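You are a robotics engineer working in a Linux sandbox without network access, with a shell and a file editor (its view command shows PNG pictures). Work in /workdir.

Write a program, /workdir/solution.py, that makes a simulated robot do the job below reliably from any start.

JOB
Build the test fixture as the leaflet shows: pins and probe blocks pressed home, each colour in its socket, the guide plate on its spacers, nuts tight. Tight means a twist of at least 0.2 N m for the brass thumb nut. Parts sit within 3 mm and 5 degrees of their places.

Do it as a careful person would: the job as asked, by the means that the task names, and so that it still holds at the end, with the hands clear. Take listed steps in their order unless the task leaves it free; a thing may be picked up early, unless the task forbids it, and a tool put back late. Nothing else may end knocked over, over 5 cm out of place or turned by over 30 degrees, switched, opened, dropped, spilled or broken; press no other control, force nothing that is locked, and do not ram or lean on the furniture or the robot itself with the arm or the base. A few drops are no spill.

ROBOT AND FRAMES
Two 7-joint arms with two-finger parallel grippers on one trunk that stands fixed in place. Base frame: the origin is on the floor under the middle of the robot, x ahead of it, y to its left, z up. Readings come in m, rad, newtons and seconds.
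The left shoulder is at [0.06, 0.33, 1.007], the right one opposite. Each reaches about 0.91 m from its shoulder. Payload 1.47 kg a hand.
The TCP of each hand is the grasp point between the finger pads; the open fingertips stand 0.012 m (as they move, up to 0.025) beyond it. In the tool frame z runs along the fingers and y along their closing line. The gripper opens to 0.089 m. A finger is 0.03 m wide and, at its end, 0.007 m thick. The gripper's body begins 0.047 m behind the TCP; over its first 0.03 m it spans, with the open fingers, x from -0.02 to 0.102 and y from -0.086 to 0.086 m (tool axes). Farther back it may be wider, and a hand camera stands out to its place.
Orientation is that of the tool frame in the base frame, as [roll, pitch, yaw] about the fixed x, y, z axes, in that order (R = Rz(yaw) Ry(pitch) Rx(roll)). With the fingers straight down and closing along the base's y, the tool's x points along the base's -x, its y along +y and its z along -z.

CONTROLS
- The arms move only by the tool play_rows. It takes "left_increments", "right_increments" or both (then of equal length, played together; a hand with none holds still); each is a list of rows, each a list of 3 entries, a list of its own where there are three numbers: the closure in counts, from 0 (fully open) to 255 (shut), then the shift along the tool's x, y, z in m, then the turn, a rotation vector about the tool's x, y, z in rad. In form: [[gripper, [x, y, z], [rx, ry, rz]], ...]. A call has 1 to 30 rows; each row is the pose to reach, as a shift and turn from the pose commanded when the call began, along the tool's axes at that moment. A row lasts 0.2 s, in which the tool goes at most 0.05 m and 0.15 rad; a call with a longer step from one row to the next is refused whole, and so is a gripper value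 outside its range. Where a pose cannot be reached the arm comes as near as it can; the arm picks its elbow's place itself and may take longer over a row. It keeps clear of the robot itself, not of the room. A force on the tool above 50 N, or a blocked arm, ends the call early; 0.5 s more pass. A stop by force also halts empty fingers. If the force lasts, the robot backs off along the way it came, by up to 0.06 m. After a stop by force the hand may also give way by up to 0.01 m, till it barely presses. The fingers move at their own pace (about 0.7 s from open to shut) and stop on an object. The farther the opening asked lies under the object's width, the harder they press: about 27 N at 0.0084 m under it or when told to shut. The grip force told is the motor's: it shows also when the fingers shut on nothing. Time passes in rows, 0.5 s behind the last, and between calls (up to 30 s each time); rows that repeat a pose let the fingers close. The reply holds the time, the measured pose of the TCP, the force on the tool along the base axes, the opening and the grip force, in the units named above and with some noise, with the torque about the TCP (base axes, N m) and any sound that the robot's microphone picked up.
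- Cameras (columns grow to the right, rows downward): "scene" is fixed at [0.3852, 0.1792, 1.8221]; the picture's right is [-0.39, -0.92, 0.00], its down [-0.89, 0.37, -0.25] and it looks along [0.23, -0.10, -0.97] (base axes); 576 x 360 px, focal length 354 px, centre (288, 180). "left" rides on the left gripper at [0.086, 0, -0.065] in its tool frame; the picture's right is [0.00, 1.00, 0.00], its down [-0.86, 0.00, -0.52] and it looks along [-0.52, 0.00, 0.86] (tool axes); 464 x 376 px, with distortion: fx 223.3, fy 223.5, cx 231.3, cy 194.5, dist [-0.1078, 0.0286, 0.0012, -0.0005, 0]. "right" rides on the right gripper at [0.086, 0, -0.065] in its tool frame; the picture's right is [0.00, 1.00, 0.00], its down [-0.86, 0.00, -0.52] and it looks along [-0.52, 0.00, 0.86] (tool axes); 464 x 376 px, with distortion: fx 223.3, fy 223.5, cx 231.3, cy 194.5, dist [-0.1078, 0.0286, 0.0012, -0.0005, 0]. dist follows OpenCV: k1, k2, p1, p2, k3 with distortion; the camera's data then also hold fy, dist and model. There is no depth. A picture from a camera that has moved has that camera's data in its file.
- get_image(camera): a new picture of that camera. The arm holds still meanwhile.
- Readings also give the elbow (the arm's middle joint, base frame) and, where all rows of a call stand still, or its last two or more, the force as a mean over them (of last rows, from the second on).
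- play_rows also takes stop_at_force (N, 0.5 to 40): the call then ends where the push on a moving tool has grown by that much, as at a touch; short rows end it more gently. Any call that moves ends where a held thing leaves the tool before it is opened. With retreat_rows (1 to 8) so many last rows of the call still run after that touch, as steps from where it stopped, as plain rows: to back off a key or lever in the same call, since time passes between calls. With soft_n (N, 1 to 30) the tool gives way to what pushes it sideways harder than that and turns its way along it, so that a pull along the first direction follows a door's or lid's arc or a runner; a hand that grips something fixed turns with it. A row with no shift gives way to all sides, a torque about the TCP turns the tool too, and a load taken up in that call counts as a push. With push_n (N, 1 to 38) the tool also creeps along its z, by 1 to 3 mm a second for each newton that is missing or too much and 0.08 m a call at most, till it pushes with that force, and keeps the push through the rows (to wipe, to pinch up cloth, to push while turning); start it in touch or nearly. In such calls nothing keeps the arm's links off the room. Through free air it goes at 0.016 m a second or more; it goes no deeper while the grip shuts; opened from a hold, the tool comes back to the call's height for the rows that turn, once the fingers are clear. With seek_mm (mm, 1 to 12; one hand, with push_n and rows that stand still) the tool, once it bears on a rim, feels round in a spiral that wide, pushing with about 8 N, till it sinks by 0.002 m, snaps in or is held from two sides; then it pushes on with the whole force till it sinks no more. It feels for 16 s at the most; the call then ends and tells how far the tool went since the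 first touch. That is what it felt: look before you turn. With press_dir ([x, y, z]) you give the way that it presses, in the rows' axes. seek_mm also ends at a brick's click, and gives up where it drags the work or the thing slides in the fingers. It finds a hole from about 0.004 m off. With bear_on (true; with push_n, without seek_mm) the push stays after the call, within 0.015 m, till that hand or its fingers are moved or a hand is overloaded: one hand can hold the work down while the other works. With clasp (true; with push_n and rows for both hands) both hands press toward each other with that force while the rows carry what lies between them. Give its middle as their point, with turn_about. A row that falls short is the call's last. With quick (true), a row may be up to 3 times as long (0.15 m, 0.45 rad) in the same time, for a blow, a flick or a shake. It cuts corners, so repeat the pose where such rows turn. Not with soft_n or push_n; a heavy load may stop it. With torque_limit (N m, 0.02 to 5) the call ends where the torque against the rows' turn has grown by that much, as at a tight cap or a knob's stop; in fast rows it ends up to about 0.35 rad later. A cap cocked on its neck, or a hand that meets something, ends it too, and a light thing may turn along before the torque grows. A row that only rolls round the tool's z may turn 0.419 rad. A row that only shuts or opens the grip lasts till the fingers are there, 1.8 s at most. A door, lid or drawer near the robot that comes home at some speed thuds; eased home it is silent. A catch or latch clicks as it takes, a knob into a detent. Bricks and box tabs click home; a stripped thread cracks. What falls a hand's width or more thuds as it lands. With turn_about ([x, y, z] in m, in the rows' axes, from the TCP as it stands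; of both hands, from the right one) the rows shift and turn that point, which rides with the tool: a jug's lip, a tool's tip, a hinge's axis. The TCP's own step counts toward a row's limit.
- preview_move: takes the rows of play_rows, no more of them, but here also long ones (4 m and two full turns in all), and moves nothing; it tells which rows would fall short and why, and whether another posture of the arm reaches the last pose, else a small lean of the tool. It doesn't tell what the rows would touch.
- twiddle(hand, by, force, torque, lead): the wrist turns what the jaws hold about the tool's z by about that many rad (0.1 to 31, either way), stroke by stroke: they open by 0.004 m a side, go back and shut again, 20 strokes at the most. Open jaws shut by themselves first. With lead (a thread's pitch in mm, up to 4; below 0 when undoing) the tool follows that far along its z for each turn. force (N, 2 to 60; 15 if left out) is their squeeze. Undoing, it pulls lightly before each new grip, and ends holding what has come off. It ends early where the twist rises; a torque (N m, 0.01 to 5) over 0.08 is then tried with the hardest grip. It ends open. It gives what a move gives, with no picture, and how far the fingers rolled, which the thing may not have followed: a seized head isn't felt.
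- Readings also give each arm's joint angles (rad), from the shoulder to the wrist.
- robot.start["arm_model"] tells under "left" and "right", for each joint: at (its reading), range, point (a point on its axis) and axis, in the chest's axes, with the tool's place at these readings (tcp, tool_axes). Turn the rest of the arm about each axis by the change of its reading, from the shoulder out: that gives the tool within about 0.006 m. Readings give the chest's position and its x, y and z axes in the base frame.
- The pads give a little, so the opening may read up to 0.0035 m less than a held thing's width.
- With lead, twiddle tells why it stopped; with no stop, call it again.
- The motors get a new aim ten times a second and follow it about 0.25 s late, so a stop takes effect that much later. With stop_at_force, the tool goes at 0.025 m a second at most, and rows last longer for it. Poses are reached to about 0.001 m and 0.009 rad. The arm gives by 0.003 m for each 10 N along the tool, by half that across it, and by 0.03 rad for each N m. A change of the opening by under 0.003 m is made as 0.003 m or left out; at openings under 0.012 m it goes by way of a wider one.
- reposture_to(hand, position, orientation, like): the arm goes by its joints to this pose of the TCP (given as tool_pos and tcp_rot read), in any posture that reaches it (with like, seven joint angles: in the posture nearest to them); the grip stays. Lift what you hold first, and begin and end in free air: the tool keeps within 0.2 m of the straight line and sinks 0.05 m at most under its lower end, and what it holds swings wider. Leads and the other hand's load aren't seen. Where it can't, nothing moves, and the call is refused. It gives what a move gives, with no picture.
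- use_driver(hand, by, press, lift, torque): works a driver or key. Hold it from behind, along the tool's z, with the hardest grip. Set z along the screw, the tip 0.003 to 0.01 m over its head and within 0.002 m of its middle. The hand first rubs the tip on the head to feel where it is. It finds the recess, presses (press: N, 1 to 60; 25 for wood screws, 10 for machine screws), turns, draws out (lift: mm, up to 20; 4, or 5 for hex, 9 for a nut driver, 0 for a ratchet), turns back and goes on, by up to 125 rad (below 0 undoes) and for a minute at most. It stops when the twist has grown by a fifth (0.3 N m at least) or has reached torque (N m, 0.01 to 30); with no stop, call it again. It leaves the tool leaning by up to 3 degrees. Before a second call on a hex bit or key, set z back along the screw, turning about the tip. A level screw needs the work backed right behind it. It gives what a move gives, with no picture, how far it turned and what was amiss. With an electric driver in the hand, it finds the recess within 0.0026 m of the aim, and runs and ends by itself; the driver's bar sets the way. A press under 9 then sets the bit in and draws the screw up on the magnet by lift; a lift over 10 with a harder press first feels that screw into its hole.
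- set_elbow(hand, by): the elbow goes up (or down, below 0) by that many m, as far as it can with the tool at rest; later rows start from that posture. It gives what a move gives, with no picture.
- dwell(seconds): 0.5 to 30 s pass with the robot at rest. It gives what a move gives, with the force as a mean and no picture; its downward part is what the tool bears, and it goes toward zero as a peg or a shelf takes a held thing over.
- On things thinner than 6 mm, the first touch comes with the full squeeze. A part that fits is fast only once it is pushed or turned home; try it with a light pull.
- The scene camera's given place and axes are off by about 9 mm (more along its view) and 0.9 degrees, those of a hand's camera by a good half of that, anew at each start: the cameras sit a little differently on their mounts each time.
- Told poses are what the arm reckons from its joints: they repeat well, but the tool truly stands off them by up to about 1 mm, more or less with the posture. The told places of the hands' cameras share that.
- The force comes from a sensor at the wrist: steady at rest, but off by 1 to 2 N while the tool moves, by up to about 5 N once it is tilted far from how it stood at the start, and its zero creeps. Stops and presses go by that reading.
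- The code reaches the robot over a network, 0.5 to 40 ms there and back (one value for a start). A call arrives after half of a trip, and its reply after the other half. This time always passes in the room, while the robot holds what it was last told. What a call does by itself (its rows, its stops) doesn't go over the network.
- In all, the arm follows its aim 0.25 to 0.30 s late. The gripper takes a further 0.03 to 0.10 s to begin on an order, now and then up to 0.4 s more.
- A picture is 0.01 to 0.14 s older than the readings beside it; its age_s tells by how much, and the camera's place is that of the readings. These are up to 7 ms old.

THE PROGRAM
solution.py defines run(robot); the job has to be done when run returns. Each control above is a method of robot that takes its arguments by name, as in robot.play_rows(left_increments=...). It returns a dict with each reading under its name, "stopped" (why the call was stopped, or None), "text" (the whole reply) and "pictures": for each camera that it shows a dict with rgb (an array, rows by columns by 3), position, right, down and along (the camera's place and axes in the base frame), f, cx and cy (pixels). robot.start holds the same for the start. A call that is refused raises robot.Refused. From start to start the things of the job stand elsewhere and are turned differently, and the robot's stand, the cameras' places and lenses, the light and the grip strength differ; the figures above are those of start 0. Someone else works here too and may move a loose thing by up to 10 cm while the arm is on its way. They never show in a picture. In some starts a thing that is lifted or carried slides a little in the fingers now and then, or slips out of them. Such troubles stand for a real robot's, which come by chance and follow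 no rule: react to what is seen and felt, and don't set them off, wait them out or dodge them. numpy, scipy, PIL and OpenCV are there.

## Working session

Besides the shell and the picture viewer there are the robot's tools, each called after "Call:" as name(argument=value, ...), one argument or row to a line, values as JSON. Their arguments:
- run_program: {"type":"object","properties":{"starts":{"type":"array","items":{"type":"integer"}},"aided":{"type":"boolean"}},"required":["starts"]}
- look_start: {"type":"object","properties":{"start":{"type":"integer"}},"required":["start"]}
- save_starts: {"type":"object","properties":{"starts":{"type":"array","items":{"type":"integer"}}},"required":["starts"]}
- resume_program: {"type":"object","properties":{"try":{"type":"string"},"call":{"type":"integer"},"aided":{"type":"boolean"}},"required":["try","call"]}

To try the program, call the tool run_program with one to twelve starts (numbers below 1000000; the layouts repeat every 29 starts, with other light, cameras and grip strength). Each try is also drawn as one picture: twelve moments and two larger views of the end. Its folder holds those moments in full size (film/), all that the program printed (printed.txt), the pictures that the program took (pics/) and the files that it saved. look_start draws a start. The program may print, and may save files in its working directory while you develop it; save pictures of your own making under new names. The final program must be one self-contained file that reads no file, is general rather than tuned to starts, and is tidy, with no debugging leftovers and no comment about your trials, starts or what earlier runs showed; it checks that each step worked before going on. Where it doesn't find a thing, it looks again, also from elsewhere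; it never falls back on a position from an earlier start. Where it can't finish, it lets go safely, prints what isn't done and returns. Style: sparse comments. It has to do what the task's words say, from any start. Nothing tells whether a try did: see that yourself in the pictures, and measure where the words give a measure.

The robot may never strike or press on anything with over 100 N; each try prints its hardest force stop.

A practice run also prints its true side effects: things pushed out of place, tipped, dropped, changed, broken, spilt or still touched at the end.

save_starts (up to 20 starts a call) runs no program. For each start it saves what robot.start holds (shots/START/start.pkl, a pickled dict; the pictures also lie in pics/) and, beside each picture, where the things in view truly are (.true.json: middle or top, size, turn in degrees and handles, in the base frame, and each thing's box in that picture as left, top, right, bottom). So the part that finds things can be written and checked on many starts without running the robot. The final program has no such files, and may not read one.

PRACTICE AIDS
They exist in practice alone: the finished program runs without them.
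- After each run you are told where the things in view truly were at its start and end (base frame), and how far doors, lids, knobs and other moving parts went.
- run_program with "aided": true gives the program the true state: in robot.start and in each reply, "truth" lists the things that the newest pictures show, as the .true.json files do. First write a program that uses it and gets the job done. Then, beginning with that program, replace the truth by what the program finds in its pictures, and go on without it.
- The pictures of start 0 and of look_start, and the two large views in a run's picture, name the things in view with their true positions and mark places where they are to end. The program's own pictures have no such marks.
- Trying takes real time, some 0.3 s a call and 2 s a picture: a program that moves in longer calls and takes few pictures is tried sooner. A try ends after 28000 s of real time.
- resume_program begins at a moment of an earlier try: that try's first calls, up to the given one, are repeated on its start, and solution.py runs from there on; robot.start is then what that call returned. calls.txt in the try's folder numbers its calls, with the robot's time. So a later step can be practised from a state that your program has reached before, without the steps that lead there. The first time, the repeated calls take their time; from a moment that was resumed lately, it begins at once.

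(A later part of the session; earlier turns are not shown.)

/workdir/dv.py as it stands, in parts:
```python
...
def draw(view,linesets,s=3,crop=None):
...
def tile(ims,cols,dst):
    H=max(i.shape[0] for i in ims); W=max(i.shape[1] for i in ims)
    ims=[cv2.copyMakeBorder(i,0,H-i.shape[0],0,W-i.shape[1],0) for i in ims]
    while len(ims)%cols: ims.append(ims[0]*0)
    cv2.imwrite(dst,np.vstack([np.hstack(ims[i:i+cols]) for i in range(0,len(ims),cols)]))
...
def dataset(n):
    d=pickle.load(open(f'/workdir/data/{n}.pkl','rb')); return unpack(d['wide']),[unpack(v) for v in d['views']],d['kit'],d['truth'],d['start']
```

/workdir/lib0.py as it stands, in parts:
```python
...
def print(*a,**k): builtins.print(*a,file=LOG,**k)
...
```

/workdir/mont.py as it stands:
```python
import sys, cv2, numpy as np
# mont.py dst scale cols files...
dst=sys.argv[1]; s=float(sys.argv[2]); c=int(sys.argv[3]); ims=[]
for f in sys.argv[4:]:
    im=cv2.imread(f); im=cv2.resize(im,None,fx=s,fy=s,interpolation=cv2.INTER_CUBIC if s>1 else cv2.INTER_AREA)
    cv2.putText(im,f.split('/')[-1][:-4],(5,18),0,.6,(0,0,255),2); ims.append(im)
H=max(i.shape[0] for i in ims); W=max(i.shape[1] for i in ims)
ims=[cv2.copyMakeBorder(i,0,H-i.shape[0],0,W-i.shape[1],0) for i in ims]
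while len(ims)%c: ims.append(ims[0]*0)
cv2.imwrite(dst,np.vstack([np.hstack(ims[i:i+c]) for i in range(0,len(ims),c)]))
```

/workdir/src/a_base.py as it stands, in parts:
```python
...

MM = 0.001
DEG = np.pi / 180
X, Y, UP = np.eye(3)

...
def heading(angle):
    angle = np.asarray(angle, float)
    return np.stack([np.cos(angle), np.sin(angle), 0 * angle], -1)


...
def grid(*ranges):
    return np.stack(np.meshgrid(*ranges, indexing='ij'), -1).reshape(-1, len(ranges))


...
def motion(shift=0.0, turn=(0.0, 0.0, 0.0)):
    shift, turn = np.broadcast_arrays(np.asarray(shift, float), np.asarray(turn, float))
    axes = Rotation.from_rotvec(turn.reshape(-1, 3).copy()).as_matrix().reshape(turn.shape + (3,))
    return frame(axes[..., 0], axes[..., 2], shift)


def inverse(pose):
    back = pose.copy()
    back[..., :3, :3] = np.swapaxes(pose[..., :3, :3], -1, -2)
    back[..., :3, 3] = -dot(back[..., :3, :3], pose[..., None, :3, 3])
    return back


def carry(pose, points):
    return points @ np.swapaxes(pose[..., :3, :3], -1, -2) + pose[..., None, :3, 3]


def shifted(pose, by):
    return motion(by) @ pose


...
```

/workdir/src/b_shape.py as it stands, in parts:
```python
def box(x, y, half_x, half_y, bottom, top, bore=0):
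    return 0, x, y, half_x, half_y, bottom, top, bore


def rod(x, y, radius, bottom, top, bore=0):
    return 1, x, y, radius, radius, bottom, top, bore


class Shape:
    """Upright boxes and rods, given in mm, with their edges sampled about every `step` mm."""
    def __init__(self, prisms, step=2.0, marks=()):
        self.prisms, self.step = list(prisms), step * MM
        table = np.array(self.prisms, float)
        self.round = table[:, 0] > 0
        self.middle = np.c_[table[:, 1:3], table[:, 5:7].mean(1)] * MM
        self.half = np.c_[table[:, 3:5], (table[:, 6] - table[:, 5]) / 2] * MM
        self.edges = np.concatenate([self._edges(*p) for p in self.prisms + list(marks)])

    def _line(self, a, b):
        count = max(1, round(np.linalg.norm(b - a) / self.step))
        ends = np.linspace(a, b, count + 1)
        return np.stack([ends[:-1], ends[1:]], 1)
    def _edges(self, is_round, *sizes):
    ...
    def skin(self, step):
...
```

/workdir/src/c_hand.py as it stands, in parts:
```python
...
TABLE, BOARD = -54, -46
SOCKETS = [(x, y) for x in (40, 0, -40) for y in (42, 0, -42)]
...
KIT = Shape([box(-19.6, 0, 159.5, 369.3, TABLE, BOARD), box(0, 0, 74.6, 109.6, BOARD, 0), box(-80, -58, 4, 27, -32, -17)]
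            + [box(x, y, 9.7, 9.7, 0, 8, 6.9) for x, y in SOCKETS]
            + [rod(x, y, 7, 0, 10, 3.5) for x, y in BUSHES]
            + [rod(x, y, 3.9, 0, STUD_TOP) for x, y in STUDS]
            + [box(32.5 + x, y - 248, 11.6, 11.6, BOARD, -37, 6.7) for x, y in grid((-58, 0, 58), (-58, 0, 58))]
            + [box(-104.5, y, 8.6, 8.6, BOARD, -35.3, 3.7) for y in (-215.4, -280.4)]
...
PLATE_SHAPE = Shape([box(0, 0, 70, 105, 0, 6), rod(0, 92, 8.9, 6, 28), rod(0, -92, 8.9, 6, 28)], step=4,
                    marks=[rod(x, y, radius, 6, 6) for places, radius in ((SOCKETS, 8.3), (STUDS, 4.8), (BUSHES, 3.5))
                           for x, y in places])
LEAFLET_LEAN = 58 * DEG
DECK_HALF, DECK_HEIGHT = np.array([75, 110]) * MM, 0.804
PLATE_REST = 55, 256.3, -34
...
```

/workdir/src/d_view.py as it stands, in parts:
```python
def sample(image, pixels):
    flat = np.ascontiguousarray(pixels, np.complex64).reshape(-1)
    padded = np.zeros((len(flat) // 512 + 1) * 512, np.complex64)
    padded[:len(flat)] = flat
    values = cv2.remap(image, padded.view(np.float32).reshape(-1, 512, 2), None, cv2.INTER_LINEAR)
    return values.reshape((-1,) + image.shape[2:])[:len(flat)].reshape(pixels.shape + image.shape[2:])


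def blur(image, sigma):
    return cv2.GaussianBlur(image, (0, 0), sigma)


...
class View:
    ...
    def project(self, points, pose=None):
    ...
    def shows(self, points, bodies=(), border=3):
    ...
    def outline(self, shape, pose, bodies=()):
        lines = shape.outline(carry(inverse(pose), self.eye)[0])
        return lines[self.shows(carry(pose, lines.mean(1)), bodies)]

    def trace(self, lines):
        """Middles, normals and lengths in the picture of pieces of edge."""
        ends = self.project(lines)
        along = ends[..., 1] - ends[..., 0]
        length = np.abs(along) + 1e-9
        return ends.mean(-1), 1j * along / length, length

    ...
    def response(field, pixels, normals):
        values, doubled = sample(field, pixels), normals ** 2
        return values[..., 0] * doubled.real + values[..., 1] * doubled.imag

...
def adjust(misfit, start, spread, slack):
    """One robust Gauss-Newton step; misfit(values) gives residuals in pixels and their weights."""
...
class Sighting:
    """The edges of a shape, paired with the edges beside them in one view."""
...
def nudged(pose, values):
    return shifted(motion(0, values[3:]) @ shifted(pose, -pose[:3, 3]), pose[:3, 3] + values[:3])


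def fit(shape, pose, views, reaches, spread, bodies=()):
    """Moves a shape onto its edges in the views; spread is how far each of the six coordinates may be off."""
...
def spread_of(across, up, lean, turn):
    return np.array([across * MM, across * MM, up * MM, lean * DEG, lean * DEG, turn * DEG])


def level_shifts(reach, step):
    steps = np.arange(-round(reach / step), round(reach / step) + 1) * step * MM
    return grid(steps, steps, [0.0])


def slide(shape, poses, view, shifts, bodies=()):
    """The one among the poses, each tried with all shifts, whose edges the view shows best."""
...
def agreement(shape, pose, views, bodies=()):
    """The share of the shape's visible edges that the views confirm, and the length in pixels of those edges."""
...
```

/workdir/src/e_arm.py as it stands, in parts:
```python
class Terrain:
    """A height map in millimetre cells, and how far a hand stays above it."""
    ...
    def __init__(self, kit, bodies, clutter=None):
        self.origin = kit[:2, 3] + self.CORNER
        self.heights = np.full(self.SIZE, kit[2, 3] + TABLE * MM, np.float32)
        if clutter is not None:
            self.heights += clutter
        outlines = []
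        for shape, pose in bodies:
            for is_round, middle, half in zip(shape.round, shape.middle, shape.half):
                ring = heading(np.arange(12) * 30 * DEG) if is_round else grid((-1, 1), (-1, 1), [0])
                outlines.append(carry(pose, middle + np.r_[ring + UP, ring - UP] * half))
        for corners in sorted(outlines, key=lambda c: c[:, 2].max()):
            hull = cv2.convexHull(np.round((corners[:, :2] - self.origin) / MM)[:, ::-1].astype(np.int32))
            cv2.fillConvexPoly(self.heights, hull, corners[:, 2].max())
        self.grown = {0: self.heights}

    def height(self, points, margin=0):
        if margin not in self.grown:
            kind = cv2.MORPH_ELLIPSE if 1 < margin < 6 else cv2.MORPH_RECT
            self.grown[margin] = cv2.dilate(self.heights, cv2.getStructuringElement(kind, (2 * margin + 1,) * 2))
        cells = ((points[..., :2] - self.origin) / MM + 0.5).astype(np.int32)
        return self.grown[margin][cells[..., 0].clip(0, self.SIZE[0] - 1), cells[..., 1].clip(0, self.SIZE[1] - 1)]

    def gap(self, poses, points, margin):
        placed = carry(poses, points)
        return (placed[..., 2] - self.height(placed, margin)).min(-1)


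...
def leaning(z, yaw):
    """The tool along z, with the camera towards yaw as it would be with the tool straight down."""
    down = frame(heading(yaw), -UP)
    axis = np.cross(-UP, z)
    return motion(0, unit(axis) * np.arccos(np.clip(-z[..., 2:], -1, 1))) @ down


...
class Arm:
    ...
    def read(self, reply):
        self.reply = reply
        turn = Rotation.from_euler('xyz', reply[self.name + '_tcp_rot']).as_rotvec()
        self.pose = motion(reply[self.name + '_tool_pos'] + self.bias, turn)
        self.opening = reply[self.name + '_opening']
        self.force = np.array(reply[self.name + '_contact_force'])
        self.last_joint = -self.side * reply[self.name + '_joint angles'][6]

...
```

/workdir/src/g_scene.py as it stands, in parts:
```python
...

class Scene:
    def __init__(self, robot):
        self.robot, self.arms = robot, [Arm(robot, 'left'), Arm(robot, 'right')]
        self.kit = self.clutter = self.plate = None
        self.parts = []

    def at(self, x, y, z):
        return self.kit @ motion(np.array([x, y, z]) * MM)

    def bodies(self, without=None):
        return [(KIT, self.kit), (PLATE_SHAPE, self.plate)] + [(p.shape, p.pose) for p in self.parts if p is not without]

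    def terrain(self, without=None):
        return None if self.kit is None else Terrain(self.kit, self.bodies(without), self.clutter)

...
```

View /workdir/v/a.png

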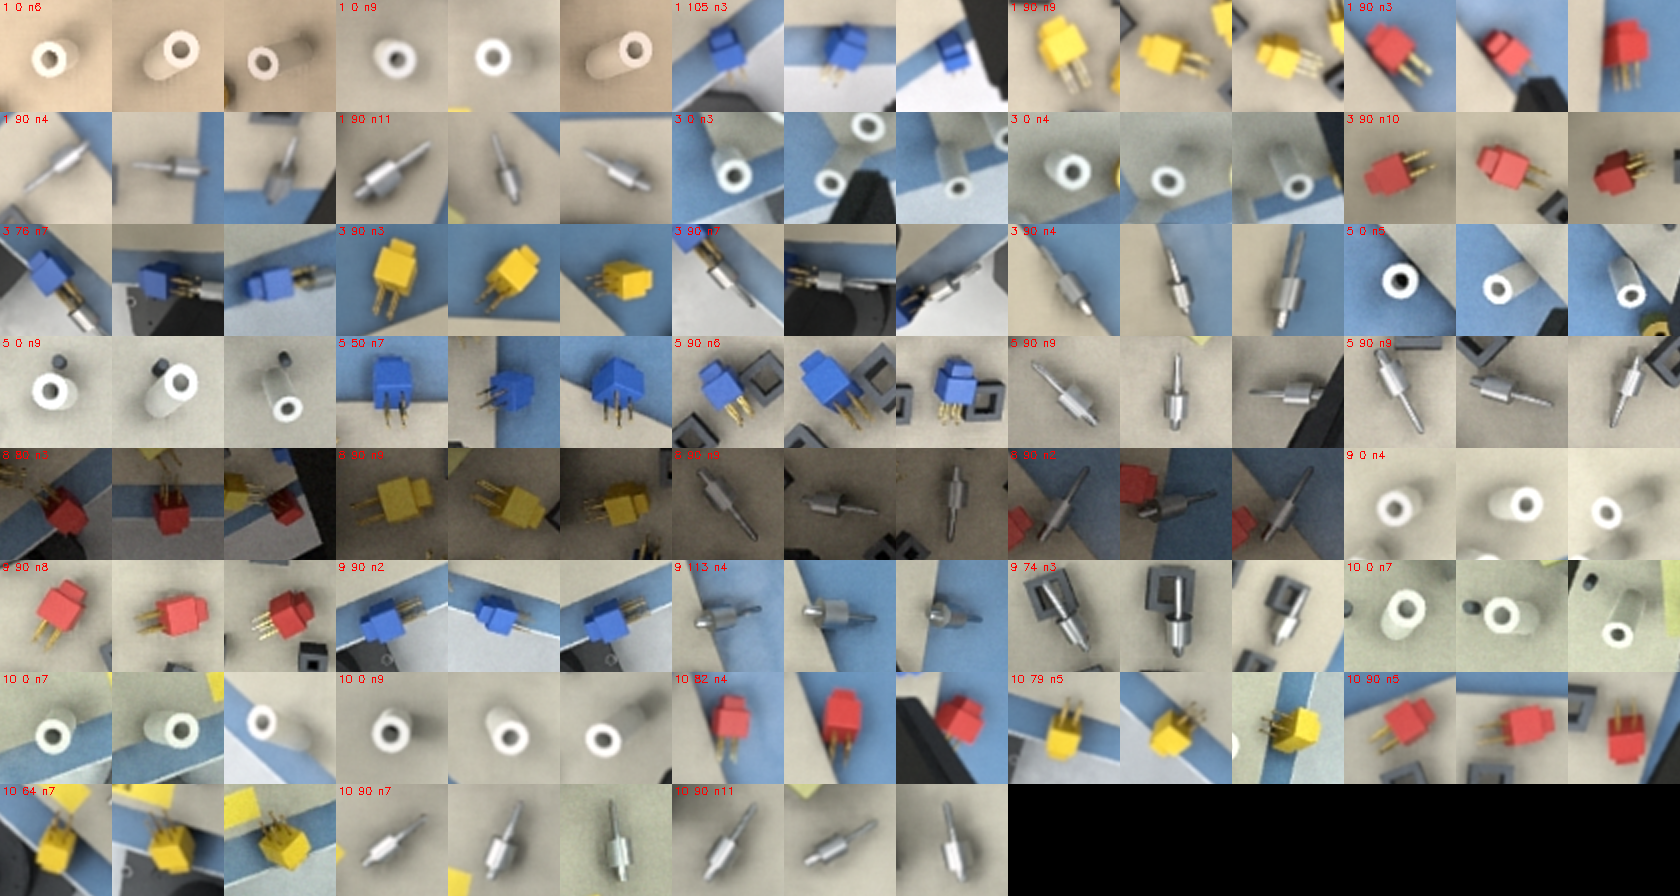

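```bash
cd /workdir && ls runs/010_start10/pics/*.png runs/016_start10/pics/*.png runs/012_start10/pics/*.png | tr '\n' ' ' | sed 's#runs/##g; s#/pics/#:#g; s#.png##g'; python3 mont.py v/a.png 0.8 5 $(ls runs/010_start10/pics/*_right.png | tail -n +2 | head -12) $(ls runs/016_start10/pics/*_left.png | head -3)
```

```text
010_start10:017_right 010_start10:018_scene 010_start10:020_right 010_start10:022_right 010_start10:025_right 010_start10:027_right 010_start10:030_right 010_start10:031_scene 010_start10:033_right 010_start10:039_right 010_start10:041_right 010_start10:044_right 010_start10:047_right 010_start10:049_right 010_start10:051_right 010_start10:054_right 010_start10:056_right 010_start10:058_right 010_start10:061_right 010_start10:063_right 010_start10:066_right 010_start10:068_right 010_start10:071_right 012_start10:114_left 012_start10:117_left 012_start10:120_left 012_start10:123_left 012_start10:126_left 012_start10:129_left 012_start10:133_left 012_start10:135_left 012_start10:138_left 012_start10:143_right 012_start10:146_right 012_start10:148_right 012_start10:151_right 012_start10:155_left 012_start10:159_left 012_start10:162_left 012_start10:163_scene 012_start10:165_left 016_start10:177_left 016_start10:181_left 016_start10:183_left 016_start10:185_left 016_start10:192_left 016_start10:207_left 016_start10:222_left 016_start10:232_left 016_start10:236_left 
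```

View /workdir/v/a.png

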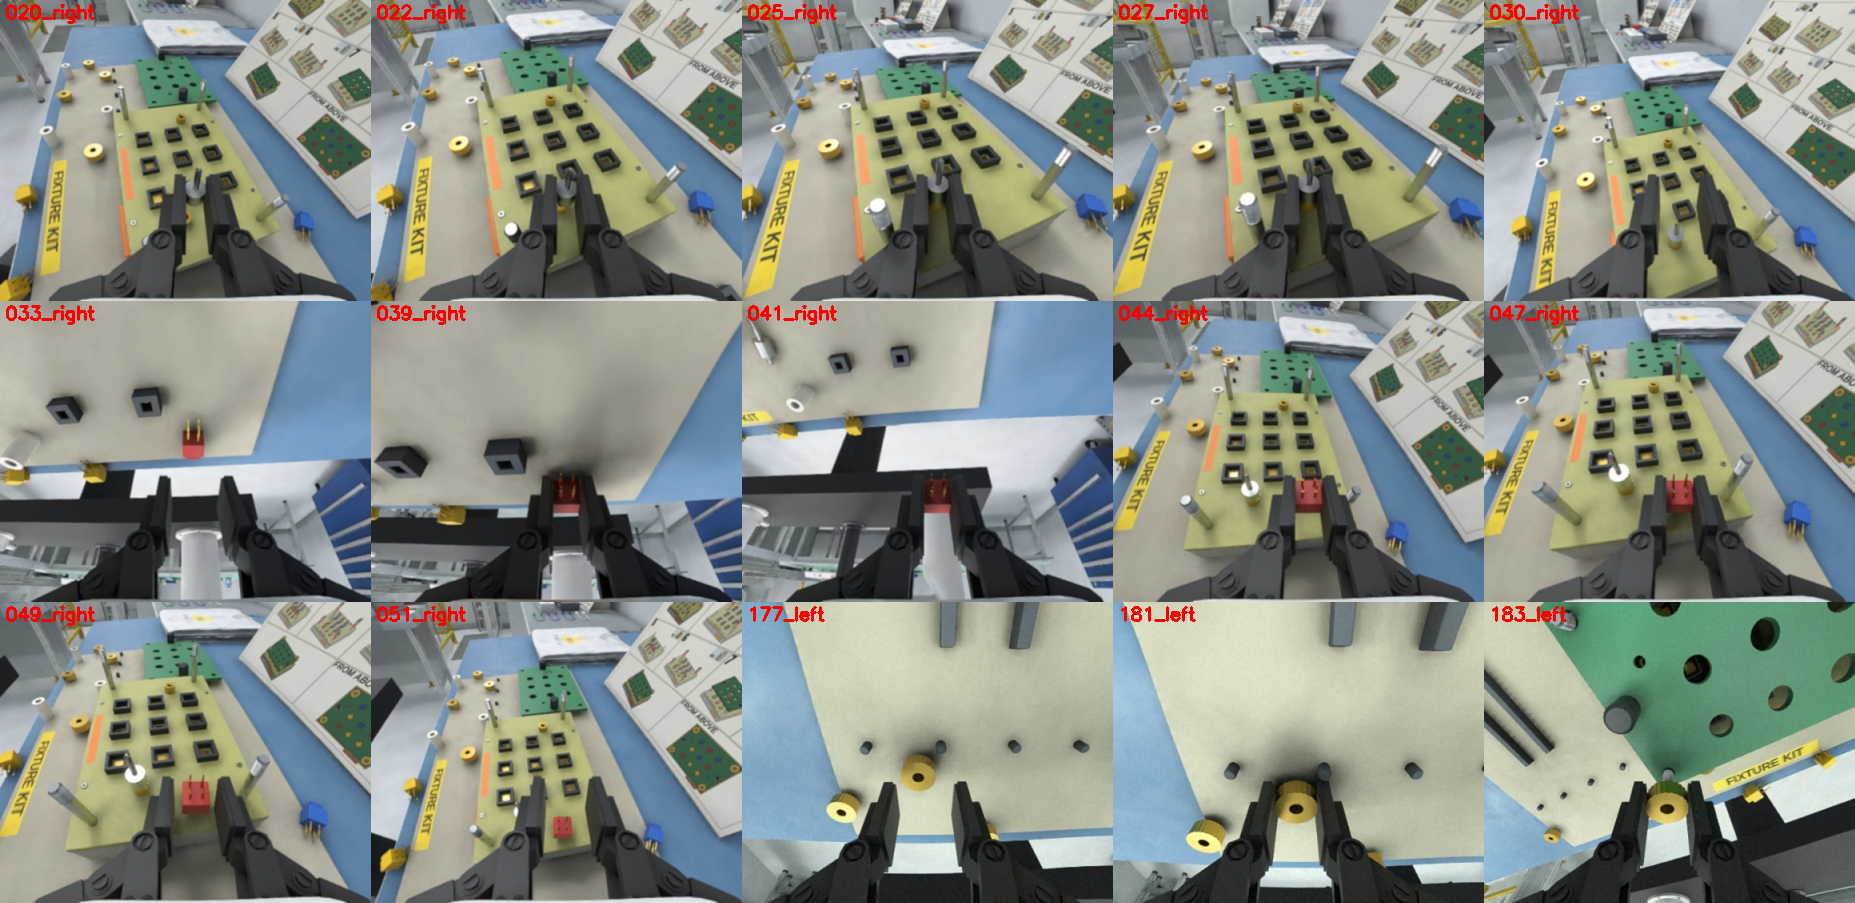

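```bash
cd /workdir && python3 - <<'E'
from dv import *
ims=[]
for f,x,y in [('010_start10/pics/033_right',241,172),('010_start10/pics/041_right',243,240),('010_start10/pics/047_right',245,240),('010_start10/pics/049_right',243,240),('010_start10/pics/020_right',243,230),('010_start10/pics/049_right',165,212),('016_start10/pics/177_left',218,215),('016_start10/pics/177_left',123,255),('016_start10/pics/181_left',113,290),('010_start10/pics/049_right',100,150),('010_start10/pics/049_right',392,272),('010_start10/pics/041_right',30,60)]:
    im=cv2.imread(f'runs/{f}.png'); im=cv2.copyMakeBorder(im,50,50,50,50,0)[y+15:y+85,x+15:x+85]; ims.append(cv2.resize(im,None,fx=5,fy=5,interpolation=cv2.INTER_CUBIC))
tile(ims,4,'v/a.png')
E
grep -h -o '"name": "brass[^}]*' shots/*/pics/*.true.json | head -5; grep -h -o '"name": "tooling[^}]*' shots/0/pics/*.true.json | head -1
```

```text
"name": "tooling pin", "centre": [0.686, -0.144, 0.765], "size": [0.014, 0.014, 0.046], "yaw": 68.0, "tilt": 90, "foot_top_z": [0.755, 0.775], "box": [98, 245, 104, 258]
```

View /workdir/v/a.png

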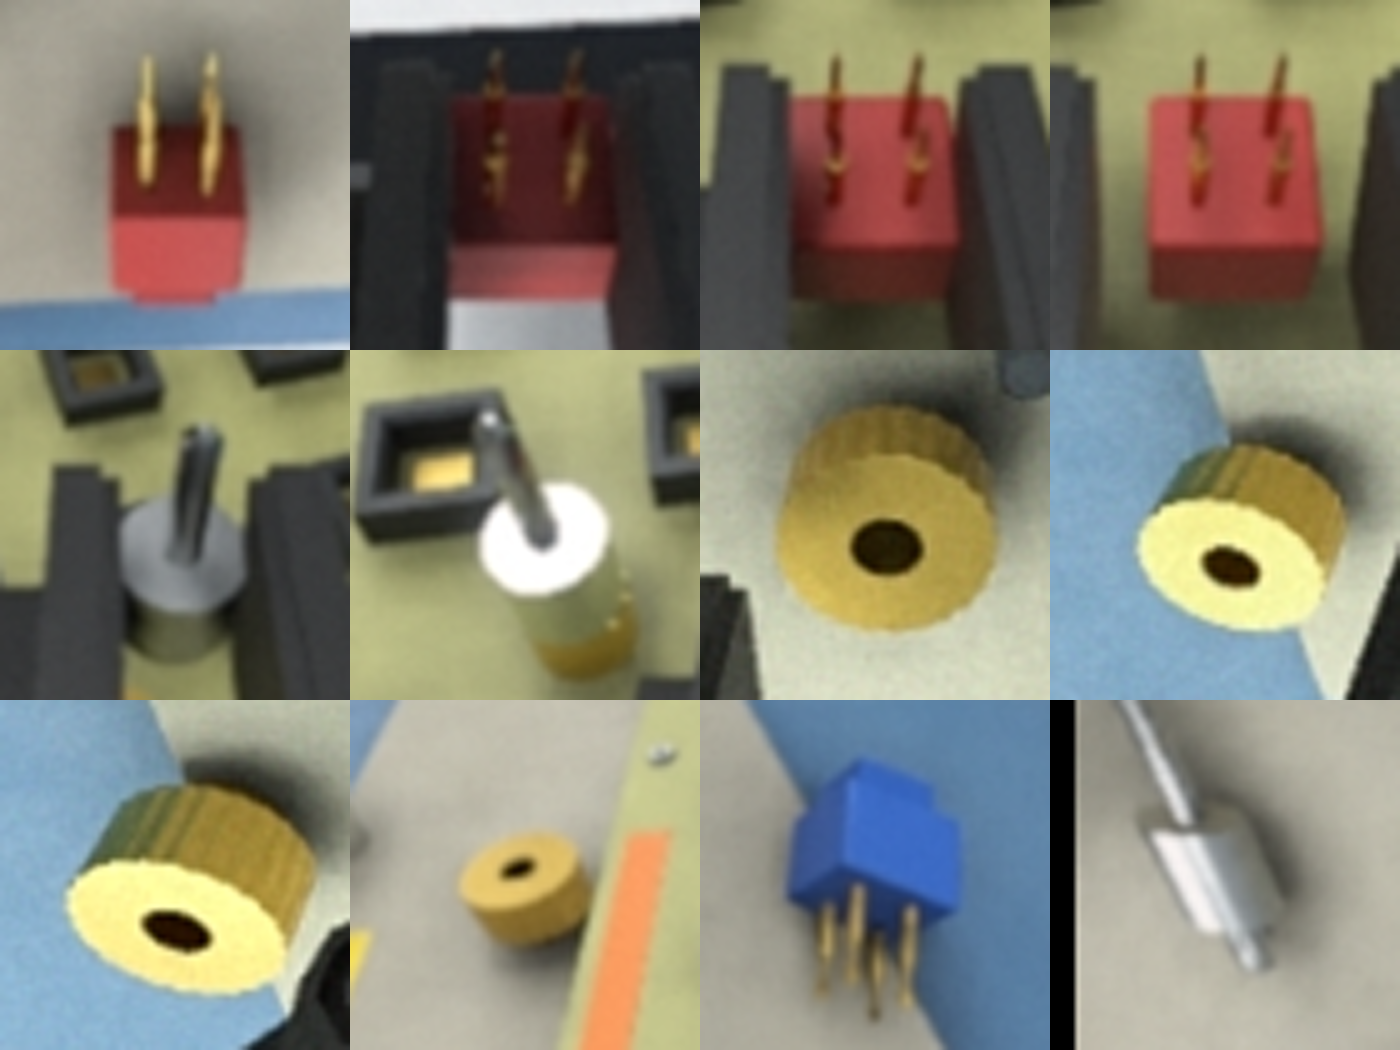

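```bash
cd /workdir && python3 - <<'E'
s=open('src/b_shape.py').read()
s=s.replace('''        self.edges = np.concatenate([self._edges(*p) for p in self.prisms + list(marks)])
''','''        self.edges = np.concatenate([self._edges(*p) for p in self.prisms + list(marks)])
        square = np.tile(grid((-1, 1), (-1, 1), [0]), (3, 1))
        rings = np.where(self.round[:, None, None], heading(np.arange(12) * 30 * DEG), square)
        self.corners = self.middle[:, None] + np.concatenate([rings + UP, rings - UP], 1) * self.half[:, None]
''')
open('src/b_shape.py','w').write(s)
s=open('src/e_arm.py').read()
s=s.replace('''        outlines = []
        for shape, pose in bodies:
            for is_round, middle, half in zip(shape.round, shape.middle, shape.half):
                ring = heading(np.arange(12) * 30 * DEG) if is_round else grid((-1, 1), (-1, 1), [0])
                outlines.append(carry(pose, middle + np.r_[ring + UP, ring - UP] * half))
        for corners in sorted(outlines, key=lambda c: c[:, 2].max()):
''','''        prisms = np.concatenate([carry(pose, shape.corners) for shape, pose in bodies])
        for corners in sorted(prisms, key=lambda c: c[:, 2].max()):
''')
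s=s.replace('''        if margin not in self.grown:
            kind = cv2.MORPH_ELLIPSE if 1 < margin < 6 else cv2.MORPH_RECT
            self.grown[margin] = cv2.dilate(self.heights, cv2.getStructuringElement(kind, (2 * margin + 1,) * 2))
''','''        """The height under the points, with all things made wider by the margin in mm, or narrower if negative."""
        if margin not in self.grown:
            kind = cv2.MORPH_ELLIPSE if 1 < margin < 6 else cv2.MORPH_RECT
            brush = cv2.getStructuringElement(kind, (2 * abs(margin) + 1,) * 2)
            self.grown[margin] = cv2.morphologyEx(self.heights, cv2.MORPH_DILATE if margin > 0 else cv2.MORPH_OPEN, brush)
''').replace("with all things made wider by the margin in mm, or narrower if negative.","with things widened by a margin in mm; a negative one drops small things.")
open('src/e_arm.py','w').write(s)
s=open('src/d_view.py').read()
s=s.replace('''    def trace(self, lines):''','''    def novel(self, bodies):
        """The field of edges without those that the known bodies and the fingers account for."""
        known = np.zeros(self.rgb.shape[:2], np.uint8)
        for shape, pose in bodies:
            cv2.polylines(known, whole(self.project(carry(pose, self.outline(shape, pose, bodies)))), False, 1)
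        for shape, pose in bodies + [(self.fingers, self.carrier)] * bool(self.fingers):
            for corners in carry(pose, shape.corners[shape.half[:, :2].min(1) < 30 * MM]):
                if ((corners - self.eye) @ self.pose[:3, 2]).min() > 5 * MM:
                    cv2.fillConvexPoly(known, cv2.convexHull(whole(self.project(corners))), 1)
        return self.soft * (1 - cv2.dilate(known, cv2.getStructuringElement(cv2.MORPH_ELLIPSE, (5, 5))))[..., None]

    def trace(self, lines):''')
s=s.replace('''def blur(image''','''def whole(pixels):
    return np.round(np.stack([pixels.real, pixels.imag], -1)).astype(np.int32)


def blur(image''')
open('src/d_view.py','w').write(s)
E
cat > src/f_parts.py <<'E'
class Form:
    """A kind of small part. Its z axis points up when it is fitted, and its origin is where it is gripped."""

    def __init__(self, prisms, square=False, reversible=False):
        self.shape, self.square, self.reversible = Shape(prisms, 1.5), square, reversible
        self.sketch = Shape(prisms, 3)
        self.skin = self.shape.skin(4 * MM)
        self.half = self.shape.half[0]
        self.foot, self.head = -self.skin[:, 2].min(), self.skin[:, 2].max()


BLOCK = Form([box(0, 0, 9, 9, -8, 8), box(0, 0, 6, 6, -16, -8)]
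             + [rod(x, y, 1, 8, 23) for x, y in grid((-4.5, 4.5), (-4.5, 4.5))], square=True)
PIN = Form([rod(0, 0, 7, -7, 7), rod(0, 0, 3, -17, -7), rod(0, 0, 2.5, 7, 29)])
SPACER = Form([rod(0, 0, 8.7, -16, 16, 4.5)], reversible=True)
NUT = Form([rod(0, 0, 12.6, -8, 8, 4)], reversible=True)
FORMS = {'pin': PIN, 'blue block': BLOCK, 'red block': BLOCK, 'yellow block': BLOCK, 'spacer': SPACER, 'nut': NUT}


class Part:
    def __init__(self, name, pose, views=()):
        self.name, self.pose, self.views = name, pose, list(views)
        self.form = FORMS[name]
        self.shape = self.form.shape

    @property
    def place(self):
        return self.pose[:3, 3]


def hues(colours):
    """How red, blue and yellow the colours are."""
    red, green, blue = np.moveaxis(colours / (colours.max(-1, keepdims=True) + 10), -1, 0)
    return {'red': red - np.maximum(green, blue), 'blue': blue - np.maximum(red, green), 'yellow': np.minimum(red, green) - blue}


def attitudes(form, uneven):
    """The ways in which a part may rest: upright or lying, and on uneven ground also leaning."""
    yaws = np.arange(0, 180 if form.reversible else 360, 15)
    angles = [grid(yaws[:6] if form.square else [0], [0], [0]), grid(yaws, [90], [0])]
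    if uneven:
        angles.append(grid(yaws, [50, 70, 110], [0]))
        angles.append(grid(yaws, [90], [-25, 25]) if form.square else grid(np.arange(0, 360, 45), [20], [0]))
    return motion(0, Rotation.from_euler('ZYZ', np.concatenate(angles), degrees=True).as_rotvec())


def likely_poses(form, spot, fields, terrain, count):
    """Resting poses near the spot whose edges the views' fields show best."""
    places = spot + level_shifts(12, 3)
    uneven = np.ptp(terrain.height(spot + level_shifts(27, 3))) > 3 * MM
    found = []
    for attitude in attitudes(form, uneven):
        poses = shifted(attitude, places)
        poses[:, 2, 3] -= terrain.gap(poses, form.skin, 0)
        middle, scores = poses[len(poses) // 2], 0
        for view, field in fields:
            middles, normals, lengths = view.trace(carry(middle, form.sketch.outline(carry(inverse(middle), view.eye)[0])))
            moves = view.project(poses[:, :3, 3]) - view.project(middle[:3, 3])
            scores += (view.response(field, middles + moves[:, None], normals) - 0.05) @ lengths
        found.append((scores.max(), poses[scores.argmax()]))
    return [pose for _, pose in sorted(found, key=lambda f: -f[0])[:count]]
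E
cat > p1.py <<'E'
from dv import *
import sys
def cand_map(views,novel,K,terrain,bodies):
    step=4*MM; pts=grid(np.arange(-80,81)*step,np.arange(-135,136)*step,[0.])+K[:3,3]
    pts[:,2]=terrain.height(pts,-20)+10*MM
    tot=0;wt=1e-3
    blockers=[(Shape(KIT.prisms[1:2],50),K),(Shape(PLATE_SHAPE.prisms[:1],50),bodies[1][1])]
    for v,f in zip(views,novel):
        w=v.shows(pts,blockers,8)*(0.25/np.linalg.norm(pts-v.eye,axis=1))**4
        tot=tot+w*sample(blur(np.linalg.norm(f,axis=-1)**2,2.5),v.project(pts)); wt=wt+w
    return pts.reshape(161,271,3),blur((tot/(wt+.1)).reshape(161,271),1.0)
if __name__=='__main__':
  ims=[]
  for n in (1,3,5,8,9,10):
    wide,views,K,tr,st=dataset(n); t0=time.time()
    B=[(KIT,K),(PLATE_SHAPE,K@motion(np.array(PLATE_REST)*MM))]; T=Terrain(K,B)
    nov=[v.novel(B) for v in views]; t1=time.time()
    pts,m=cand_map(views,nov,K,T,B); print(t1-t0,time.time()-t1)
    im=cv2.resize(np.clip(m*500,0,255).astype(np.uint8)[::-1,::-1],None,fx=3,fy=3); im=np.dstack([im]*3)
    for t in tr:
        c=(np.array(t['centre'])-K[:3,3])/.004; cv2.circle(im,(int((135-c[1])*3),int((80-c[0])*3)),14,(0,0,255),1)
    ims.append(im)
  tile(ims,2,'v/a.png')
E
python3 p1.py
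```

```text
1.312340497970581 1.1418440341949463
1.1773900985717773 0.967045783996582
1.177105188369751 0.9992847442626953
1.1911218166351318 0.9677863121032715
1.1947026252746582 0.9737205505371094
1.1832451820373535 0.9695127010345459
```

View /workdir/v/a.png

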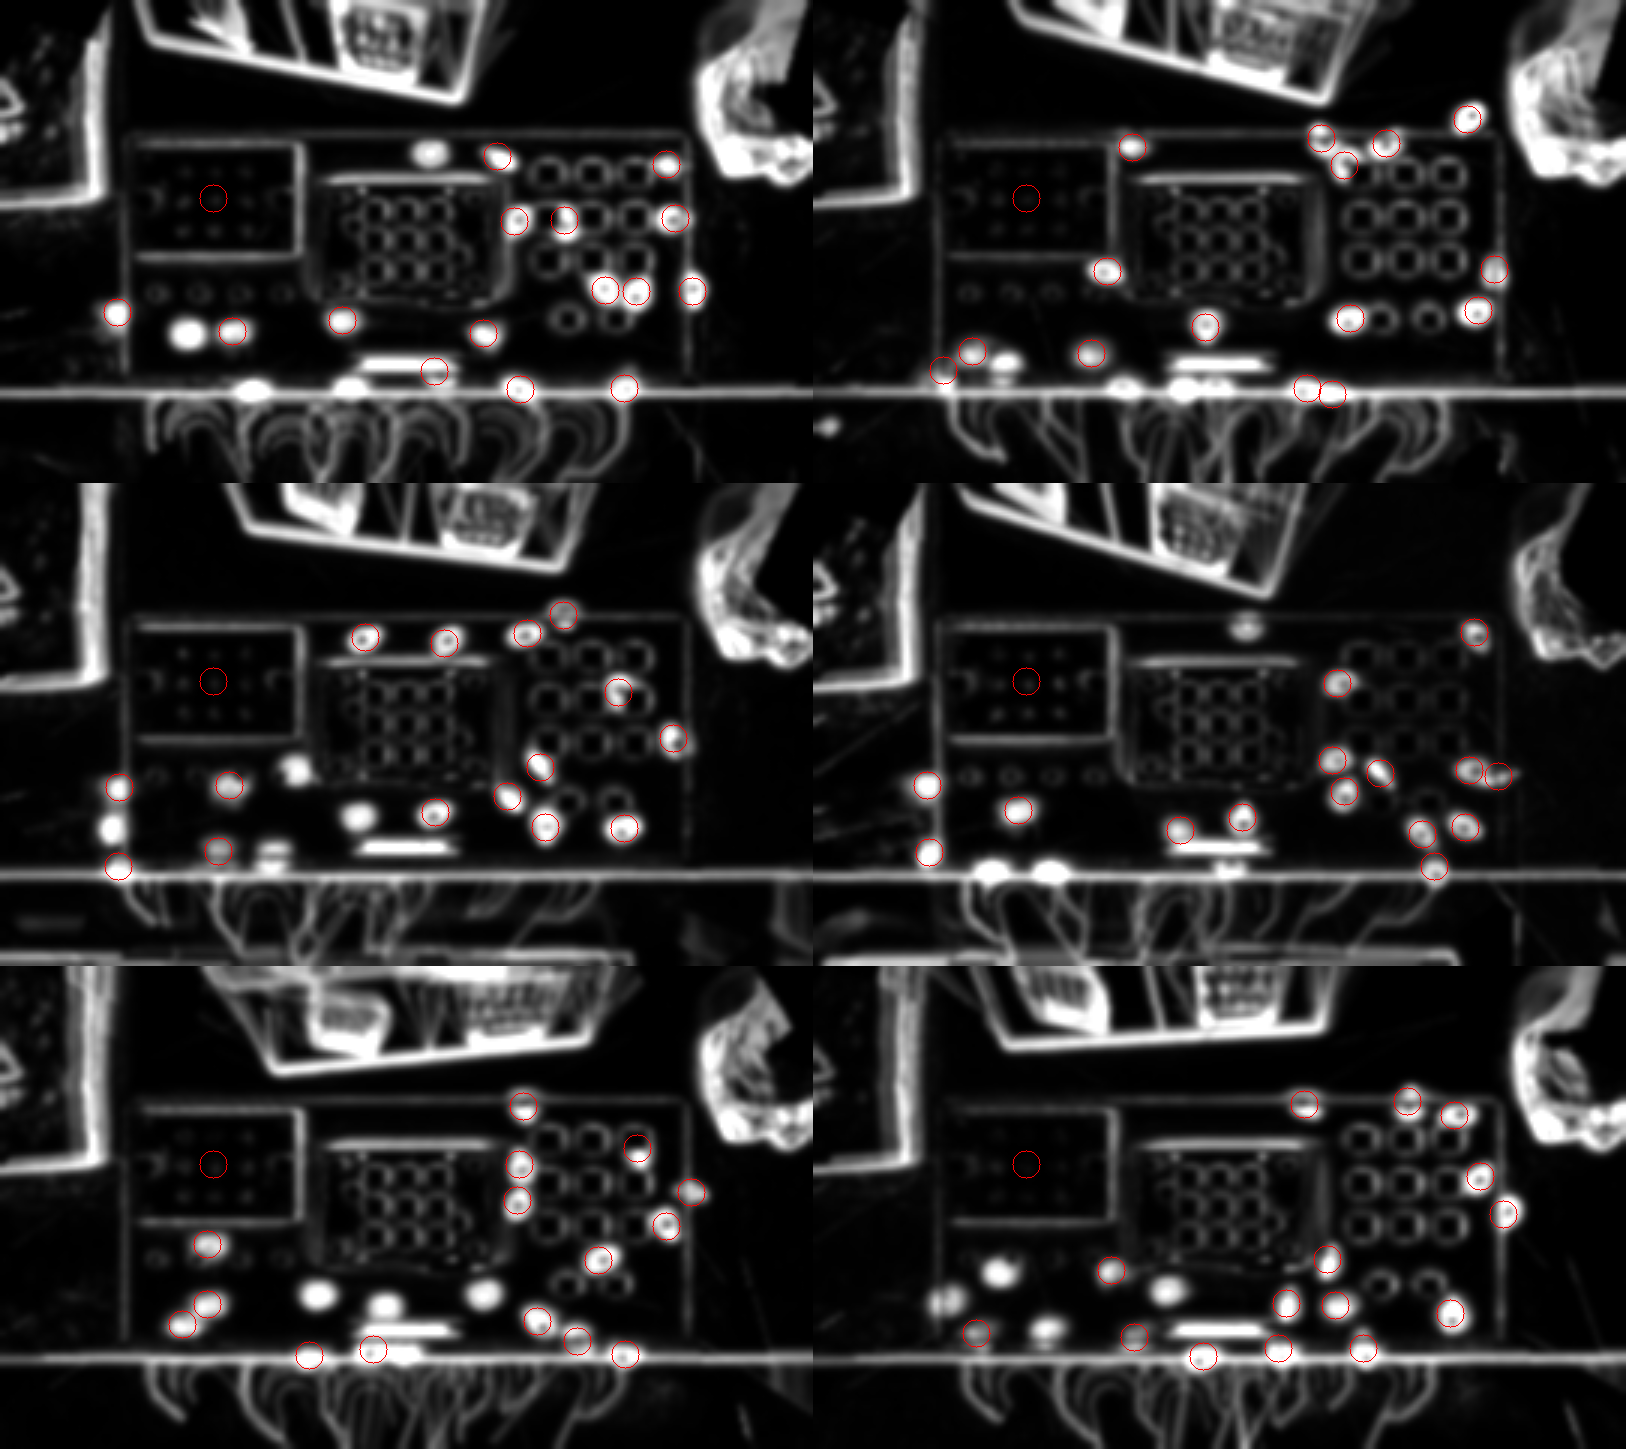

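```bash
cd /workdir && cat >> src/c_hand.py <<'E'
PANEL_SCALE, PANEL_HEIGHT = 0.475, 38
PANEL = Shape([box(0, 0, 70 * PANEL_SCALE, 105 * PANEL_SCALE, 0, 0)],
              marks=[rod(x * PANEL_SCALE, y * PANEL_SCALE, 4, 0, 0) for x, y in SOCKETS])
LEAFLET = Shape([box(x, 107, 5, 215, -1, 0) for x in range(-40, 265, 10)], 500)
E
cat > src/g_survey.py <<'E'
def top_view(view, corner, cells):
    """The picture as it falls on a level grid; cells that it does not cover are black."""
    points = grid(np.arange(cells[0]) * CELL, np.arange(cells[1]) * CELL, [0.0]) + corner
    return (sample(view.rgb, view.project(points)) * view.shows(points)[:, None]).reshape(*cells, 3)


def find_deck(view):
    """Where a level rectangle of the deck's size and tint stands out most from its surroundings."""
    corner = np.array([0.2, -0.7, DECK_HEIGHT])
    tints = hues(top_view(view, corner, (230, 350)))['yellow'].clip(0, 0.3)
    offsets, best = level_shifts(160, CELL / MM), []
    for yaw in np.arange(-30, 31, 3) * DEG:
        beyond = (np.abs(carry(motion(0, -yaw * UP), offsets)) - KIT.half[1]).max(1).reshape(81, 81)
        rim = (beyond > 0) & (beyond < 20 * MM)
        scores = cv2.filter2D(tints, -1, ((beyond <= 0) / (beyond <= 0).sum() - rim / rim.sum()).astype(np.float32))
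        cell = np.unravel_index(scores.argmax(), scores.shape)
        best.append((scores.max(), motion(corner + np.array([*cell, 0]) * CELL, yaw * UP)))
    score, pose = max(best, key=lambda b: b[0])
    return pose if score > 0.04 else None


def turned(pose, degrees):
    return [nudged(pose, np.r_[0, 0, 0, 0, 0, angle * DEG]) for angle in degrees]


def calibrate(views, kit, spread, search, bodies):
    """Corrects the mount of the camera that took these views, and returns where they put the kit."""
    guesses = turned(kit, np.arange(-4, 4.1) if search > 10 else [0])
    poses = [slide(KIT, guesses, view, level_shifts(search, 2), bodies) for view in views]
    values, spread, told = np.zeros(12), np.r_[spread, [6 * MM] * 3, [0.7 * DEG] * 3], views[0].mount
    for reach, slacks in ((3, (20, 5, 2)), (3, (1,)), (2, (0.7,)), (1, (0.5,)), (1, (0.5,))):
        seen = [Sighting(view, KIT, pose, reach, bodies) for view, pose in zip(views, poses)]
        weights = np.concatenate([s.weights for s in seen])

        def misfit(trial):
            moved, mount = nudged(kit, trial[:6]), told @ motion(trial[6:9], trial[9:])
            return np.concatenate([s.misfit(moved, s.view.carrier @ mount) for s in seen]), weights
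        for slack in slacks:
            values = adjust(misfit, values, spread, slack)
        poses = [nudged(kit, values[:6])] * len(views)
        for view in views:
            view.mount = told @ motion(values[6:9], values[9:])
    return poses[0]


def green_patches(view, kit, height):
    """The middles of the large green patches in the view, supposing they lie at this height."""
    corner = kit[:3, 3] + [-0.3, -0.6, height * MM]
    green = cv2.morphologyEx(np.uint8(hues(top_view(view, corner, (200, 300)))['green'] > 0.08), cv2.MORPH_CLOSE, np.ones((5, 5)))
    _, _, sizes, middles = cv2.connectedComponentsWithStats(green)
    return [corner + np.r_[middles[k, ::-1], 0] * CELL for k in 1 + np.argsort(-sizes[1:, -1]) if sizes[k, -1] > 120]


def read_leaflet(view, kit):
    """The pose of the leaflet's drawing from above, and the colour that it shows for each socket."""
    dots = np.c_[SOCKETS, np.zeros(9)][:, None] * PANEL_SCALE * MM + level_shifts(1.2, 1.2)
    for middle in green_patches(view, kit, TABLE + PANEL_HEIGHT):
        guesses = turned(motion(middle, -LEAFLET_LEAN * Y), range(-48, 49, 6))
        pose = fit(PANEL, slide(PANEL, guesses, view, level_shifts(16, 2)), [view], (4, 2, 1), spread_of(5, 1, 2, 5))
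        if view.shows(carry(pose, PANEL.corners[0])).all() and agreement(PANEL, pose, [view])[0] > 0.45:
            tones = hues(sample(view.rgb, view.project(carry(pose, dots))).mean(1))
            names = [max(tones, key=lambda name: tones[name][k]) for k in range(9)]
            if all(names.count(name) == 3 for name in COLOURS):
                return pose, names
    return None


def find_clutter(views, kit, leaflet):
    """Assumed heights of whatever large things hide the table from all views, and the cells that are clear."""
    corner, cells = kit[:3, 3] + [*Terrain.CORNER, TABLE * MM], np.array(Terrain.SIZE) * MM // CELL
    bare = np.zeros(cells.astype(int), np.uint8)
    for view in views:
        colours = top_view(view, corner, bare.shape)
        blue = blur((colours[..., 2] - colours[..., 0]) / (colours.max(-1) + 20), 0.8)
        bare |= blue > max(0.6 * np.percentile(blue, 98), 0.15)

    def cells_of(shape, pose):
        outline = np.round((carry(pose, shape.corners.reshape(-1, 3)) - corner)[:, 1::-1] / CELL).astype(np.int32)
        return cv2.dilate(cv2.fillConvexPoly(0 * bare, cv2.convexHull(outline), 1), np.ones((5, 5)))
    bare |= cells_of(KIT, kit)
    front = np.argmax(np.r_[0, np.maximum.accumulate(np.where(bare[:, 60:-60].mean(1) > 0.3, 0, np.arange(len(bare))))][:100])
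    hidden = 1 - bare
    hidden[:front + 2] = 0
    hidden = cv2.morphologyEx(hidden, cv2.MORPH_OPEN, cv2.getStructuringElement(cv2.MORPH_ELLIPSE, (13, 13)))
    clear = 1 - cv2.dilate(hidden, np.ones((5, 5)))
    clear[:max(front - 2, 0)] = 0
    if leaflet is not None:
        hidden &= 1 - cv2.dilate(cells_of(LEAFLET, leaflet), np.ones((7, 7)))
    return cv2.resize(np.float32(cv2.dilate(hidden, np.ones((3, 3)))) * 0.08, Terrain.SIZE[::-1], interpolation=cv2.INTER_NEAREST), clear
E
python3 - <<'E'
s=open('/workdir/src/f_parts.py').read()
s=s.replace('''    """How red, blue and yellow the colours are."""
''','').replace('''return {'red': red - np.maximum(green, blue), 'blue': blue - np.maximum(red, green), 'yellow': np.minimum(red, green) - blue}''','''return {'red': red - np.maximum(green, blue), 'green': green - np.maximum(red, blue),
            'blue': blue - np.maximum(red, green), 'yellow': np.minimum(red, green) - blue}''')
s=s.replace("FORMS = {","COLOURS = 'blue', 'red', 'yellow'\nFORMS = {")
open('/workdir/src/f_parts.py','w').write(s)
s=open('/workdir/src/a_base.py').read()
s=s.replace("MM = 0.001\n","MM = 0.001\nCELL = 4 * MM\n")
open('/workdir/src/a_base.py','w').write(s)
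s=open('/workdir/src/g_scene.py').read()
s=s[s.index('class Scene:'):]
open('/workdir/src/h_scene.py','w').write(s)
E
rm src/g_scene.py; cat > p2.py <<'E'
from dv import *
ims=[];cr=[]
for n in range(12):
    wide,views,K,tr,st=dataset(n); t0=time.time()
    res=[(i,r) for i,v in enumerate(views) if (r:=read_leaflet(v,K))]
    t1=time.time()
    print(n,round(t1-t0),[(i,''.join(c[0] for c in r[1]),round(agreement(PANEL,r[0],[views[i]])[0],2)) for i,r in res])
    L=None
    if res:
        i,(L,_)=max(res,key=lambda r:np.prod(agreement(PANEL,r[1][0],[views[r[0]]])))
        L2=fit(PANEL,L,[views[i] for i,_ in res],(3,2,1,1),spread_of(10,10,10,10))
        print('    ',(L[:3,3]-K[:3,3])*1e3,(L2[:3,3]-K[:3,3])*1e3,Rotation.from_matrix(L[:3,:3]).as_euler('ZYX',degrees=True),Rotation.from_matrix(L2[:3,:3]).as_euler('ZYX',degrees=True))
        v=views[-1]; cr.append(draw(v,[carry(L2,PANEL.edges),carry(L2,Shape([box(110,107,155,215,0,0)],5).edges)],1))
    c,clear=find_clutter([wide]+views,K,L)
    T=Terrain(K,[(KIT,K)]+[(LEAFLET,L)]*(L is not None),c)
    h=cv2.resize(T.heights,(400,250),interpolation=cv2.INTER_AREA)
    im=top_view(wide,K[:3,3]+[*Terrain.CORNER,TABLE*MM],(250,400))[...,::-1]*.6
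    im[...,2]+=np.clip((h-.75)*1200,0,150); im[...,1]+=(1-clear)*40
    ims.append(im.clip(0,255).astype(np.uint8)[::-1,::-1])
tile(ims,4,'v/a.png'); tile(cr,4,'v/b.png')
E
python3 p2.py
```

```text
0 2 [(0, 'brbybrryy', np.float64(0.91)), (9, 'brbybrryy', np.float64(0.91)), (16, 'brbybrryy', np.float64(0.91)), (17, 'brbybrryy', np.float64(0.91))]
     [251.84 -43.38 -16.57] [250.61 -43.12 -15.21] [ -6.92 -57.2    2.01] [ -7.26 -57.42   3.27]Traceback (most recent call last):
  File "/workdir/p2.py", line 18, in <module>
    im[...,2]+=np.clip((h-.75)*1200,0,150); im[...,1]+=(1-clear)*40
                                            ^^^^^^^^^^^^^^^^^^^^^^^
ValueError: operands could not be broadcast together with shapes (250,400) (249,400) (250,400) 
```

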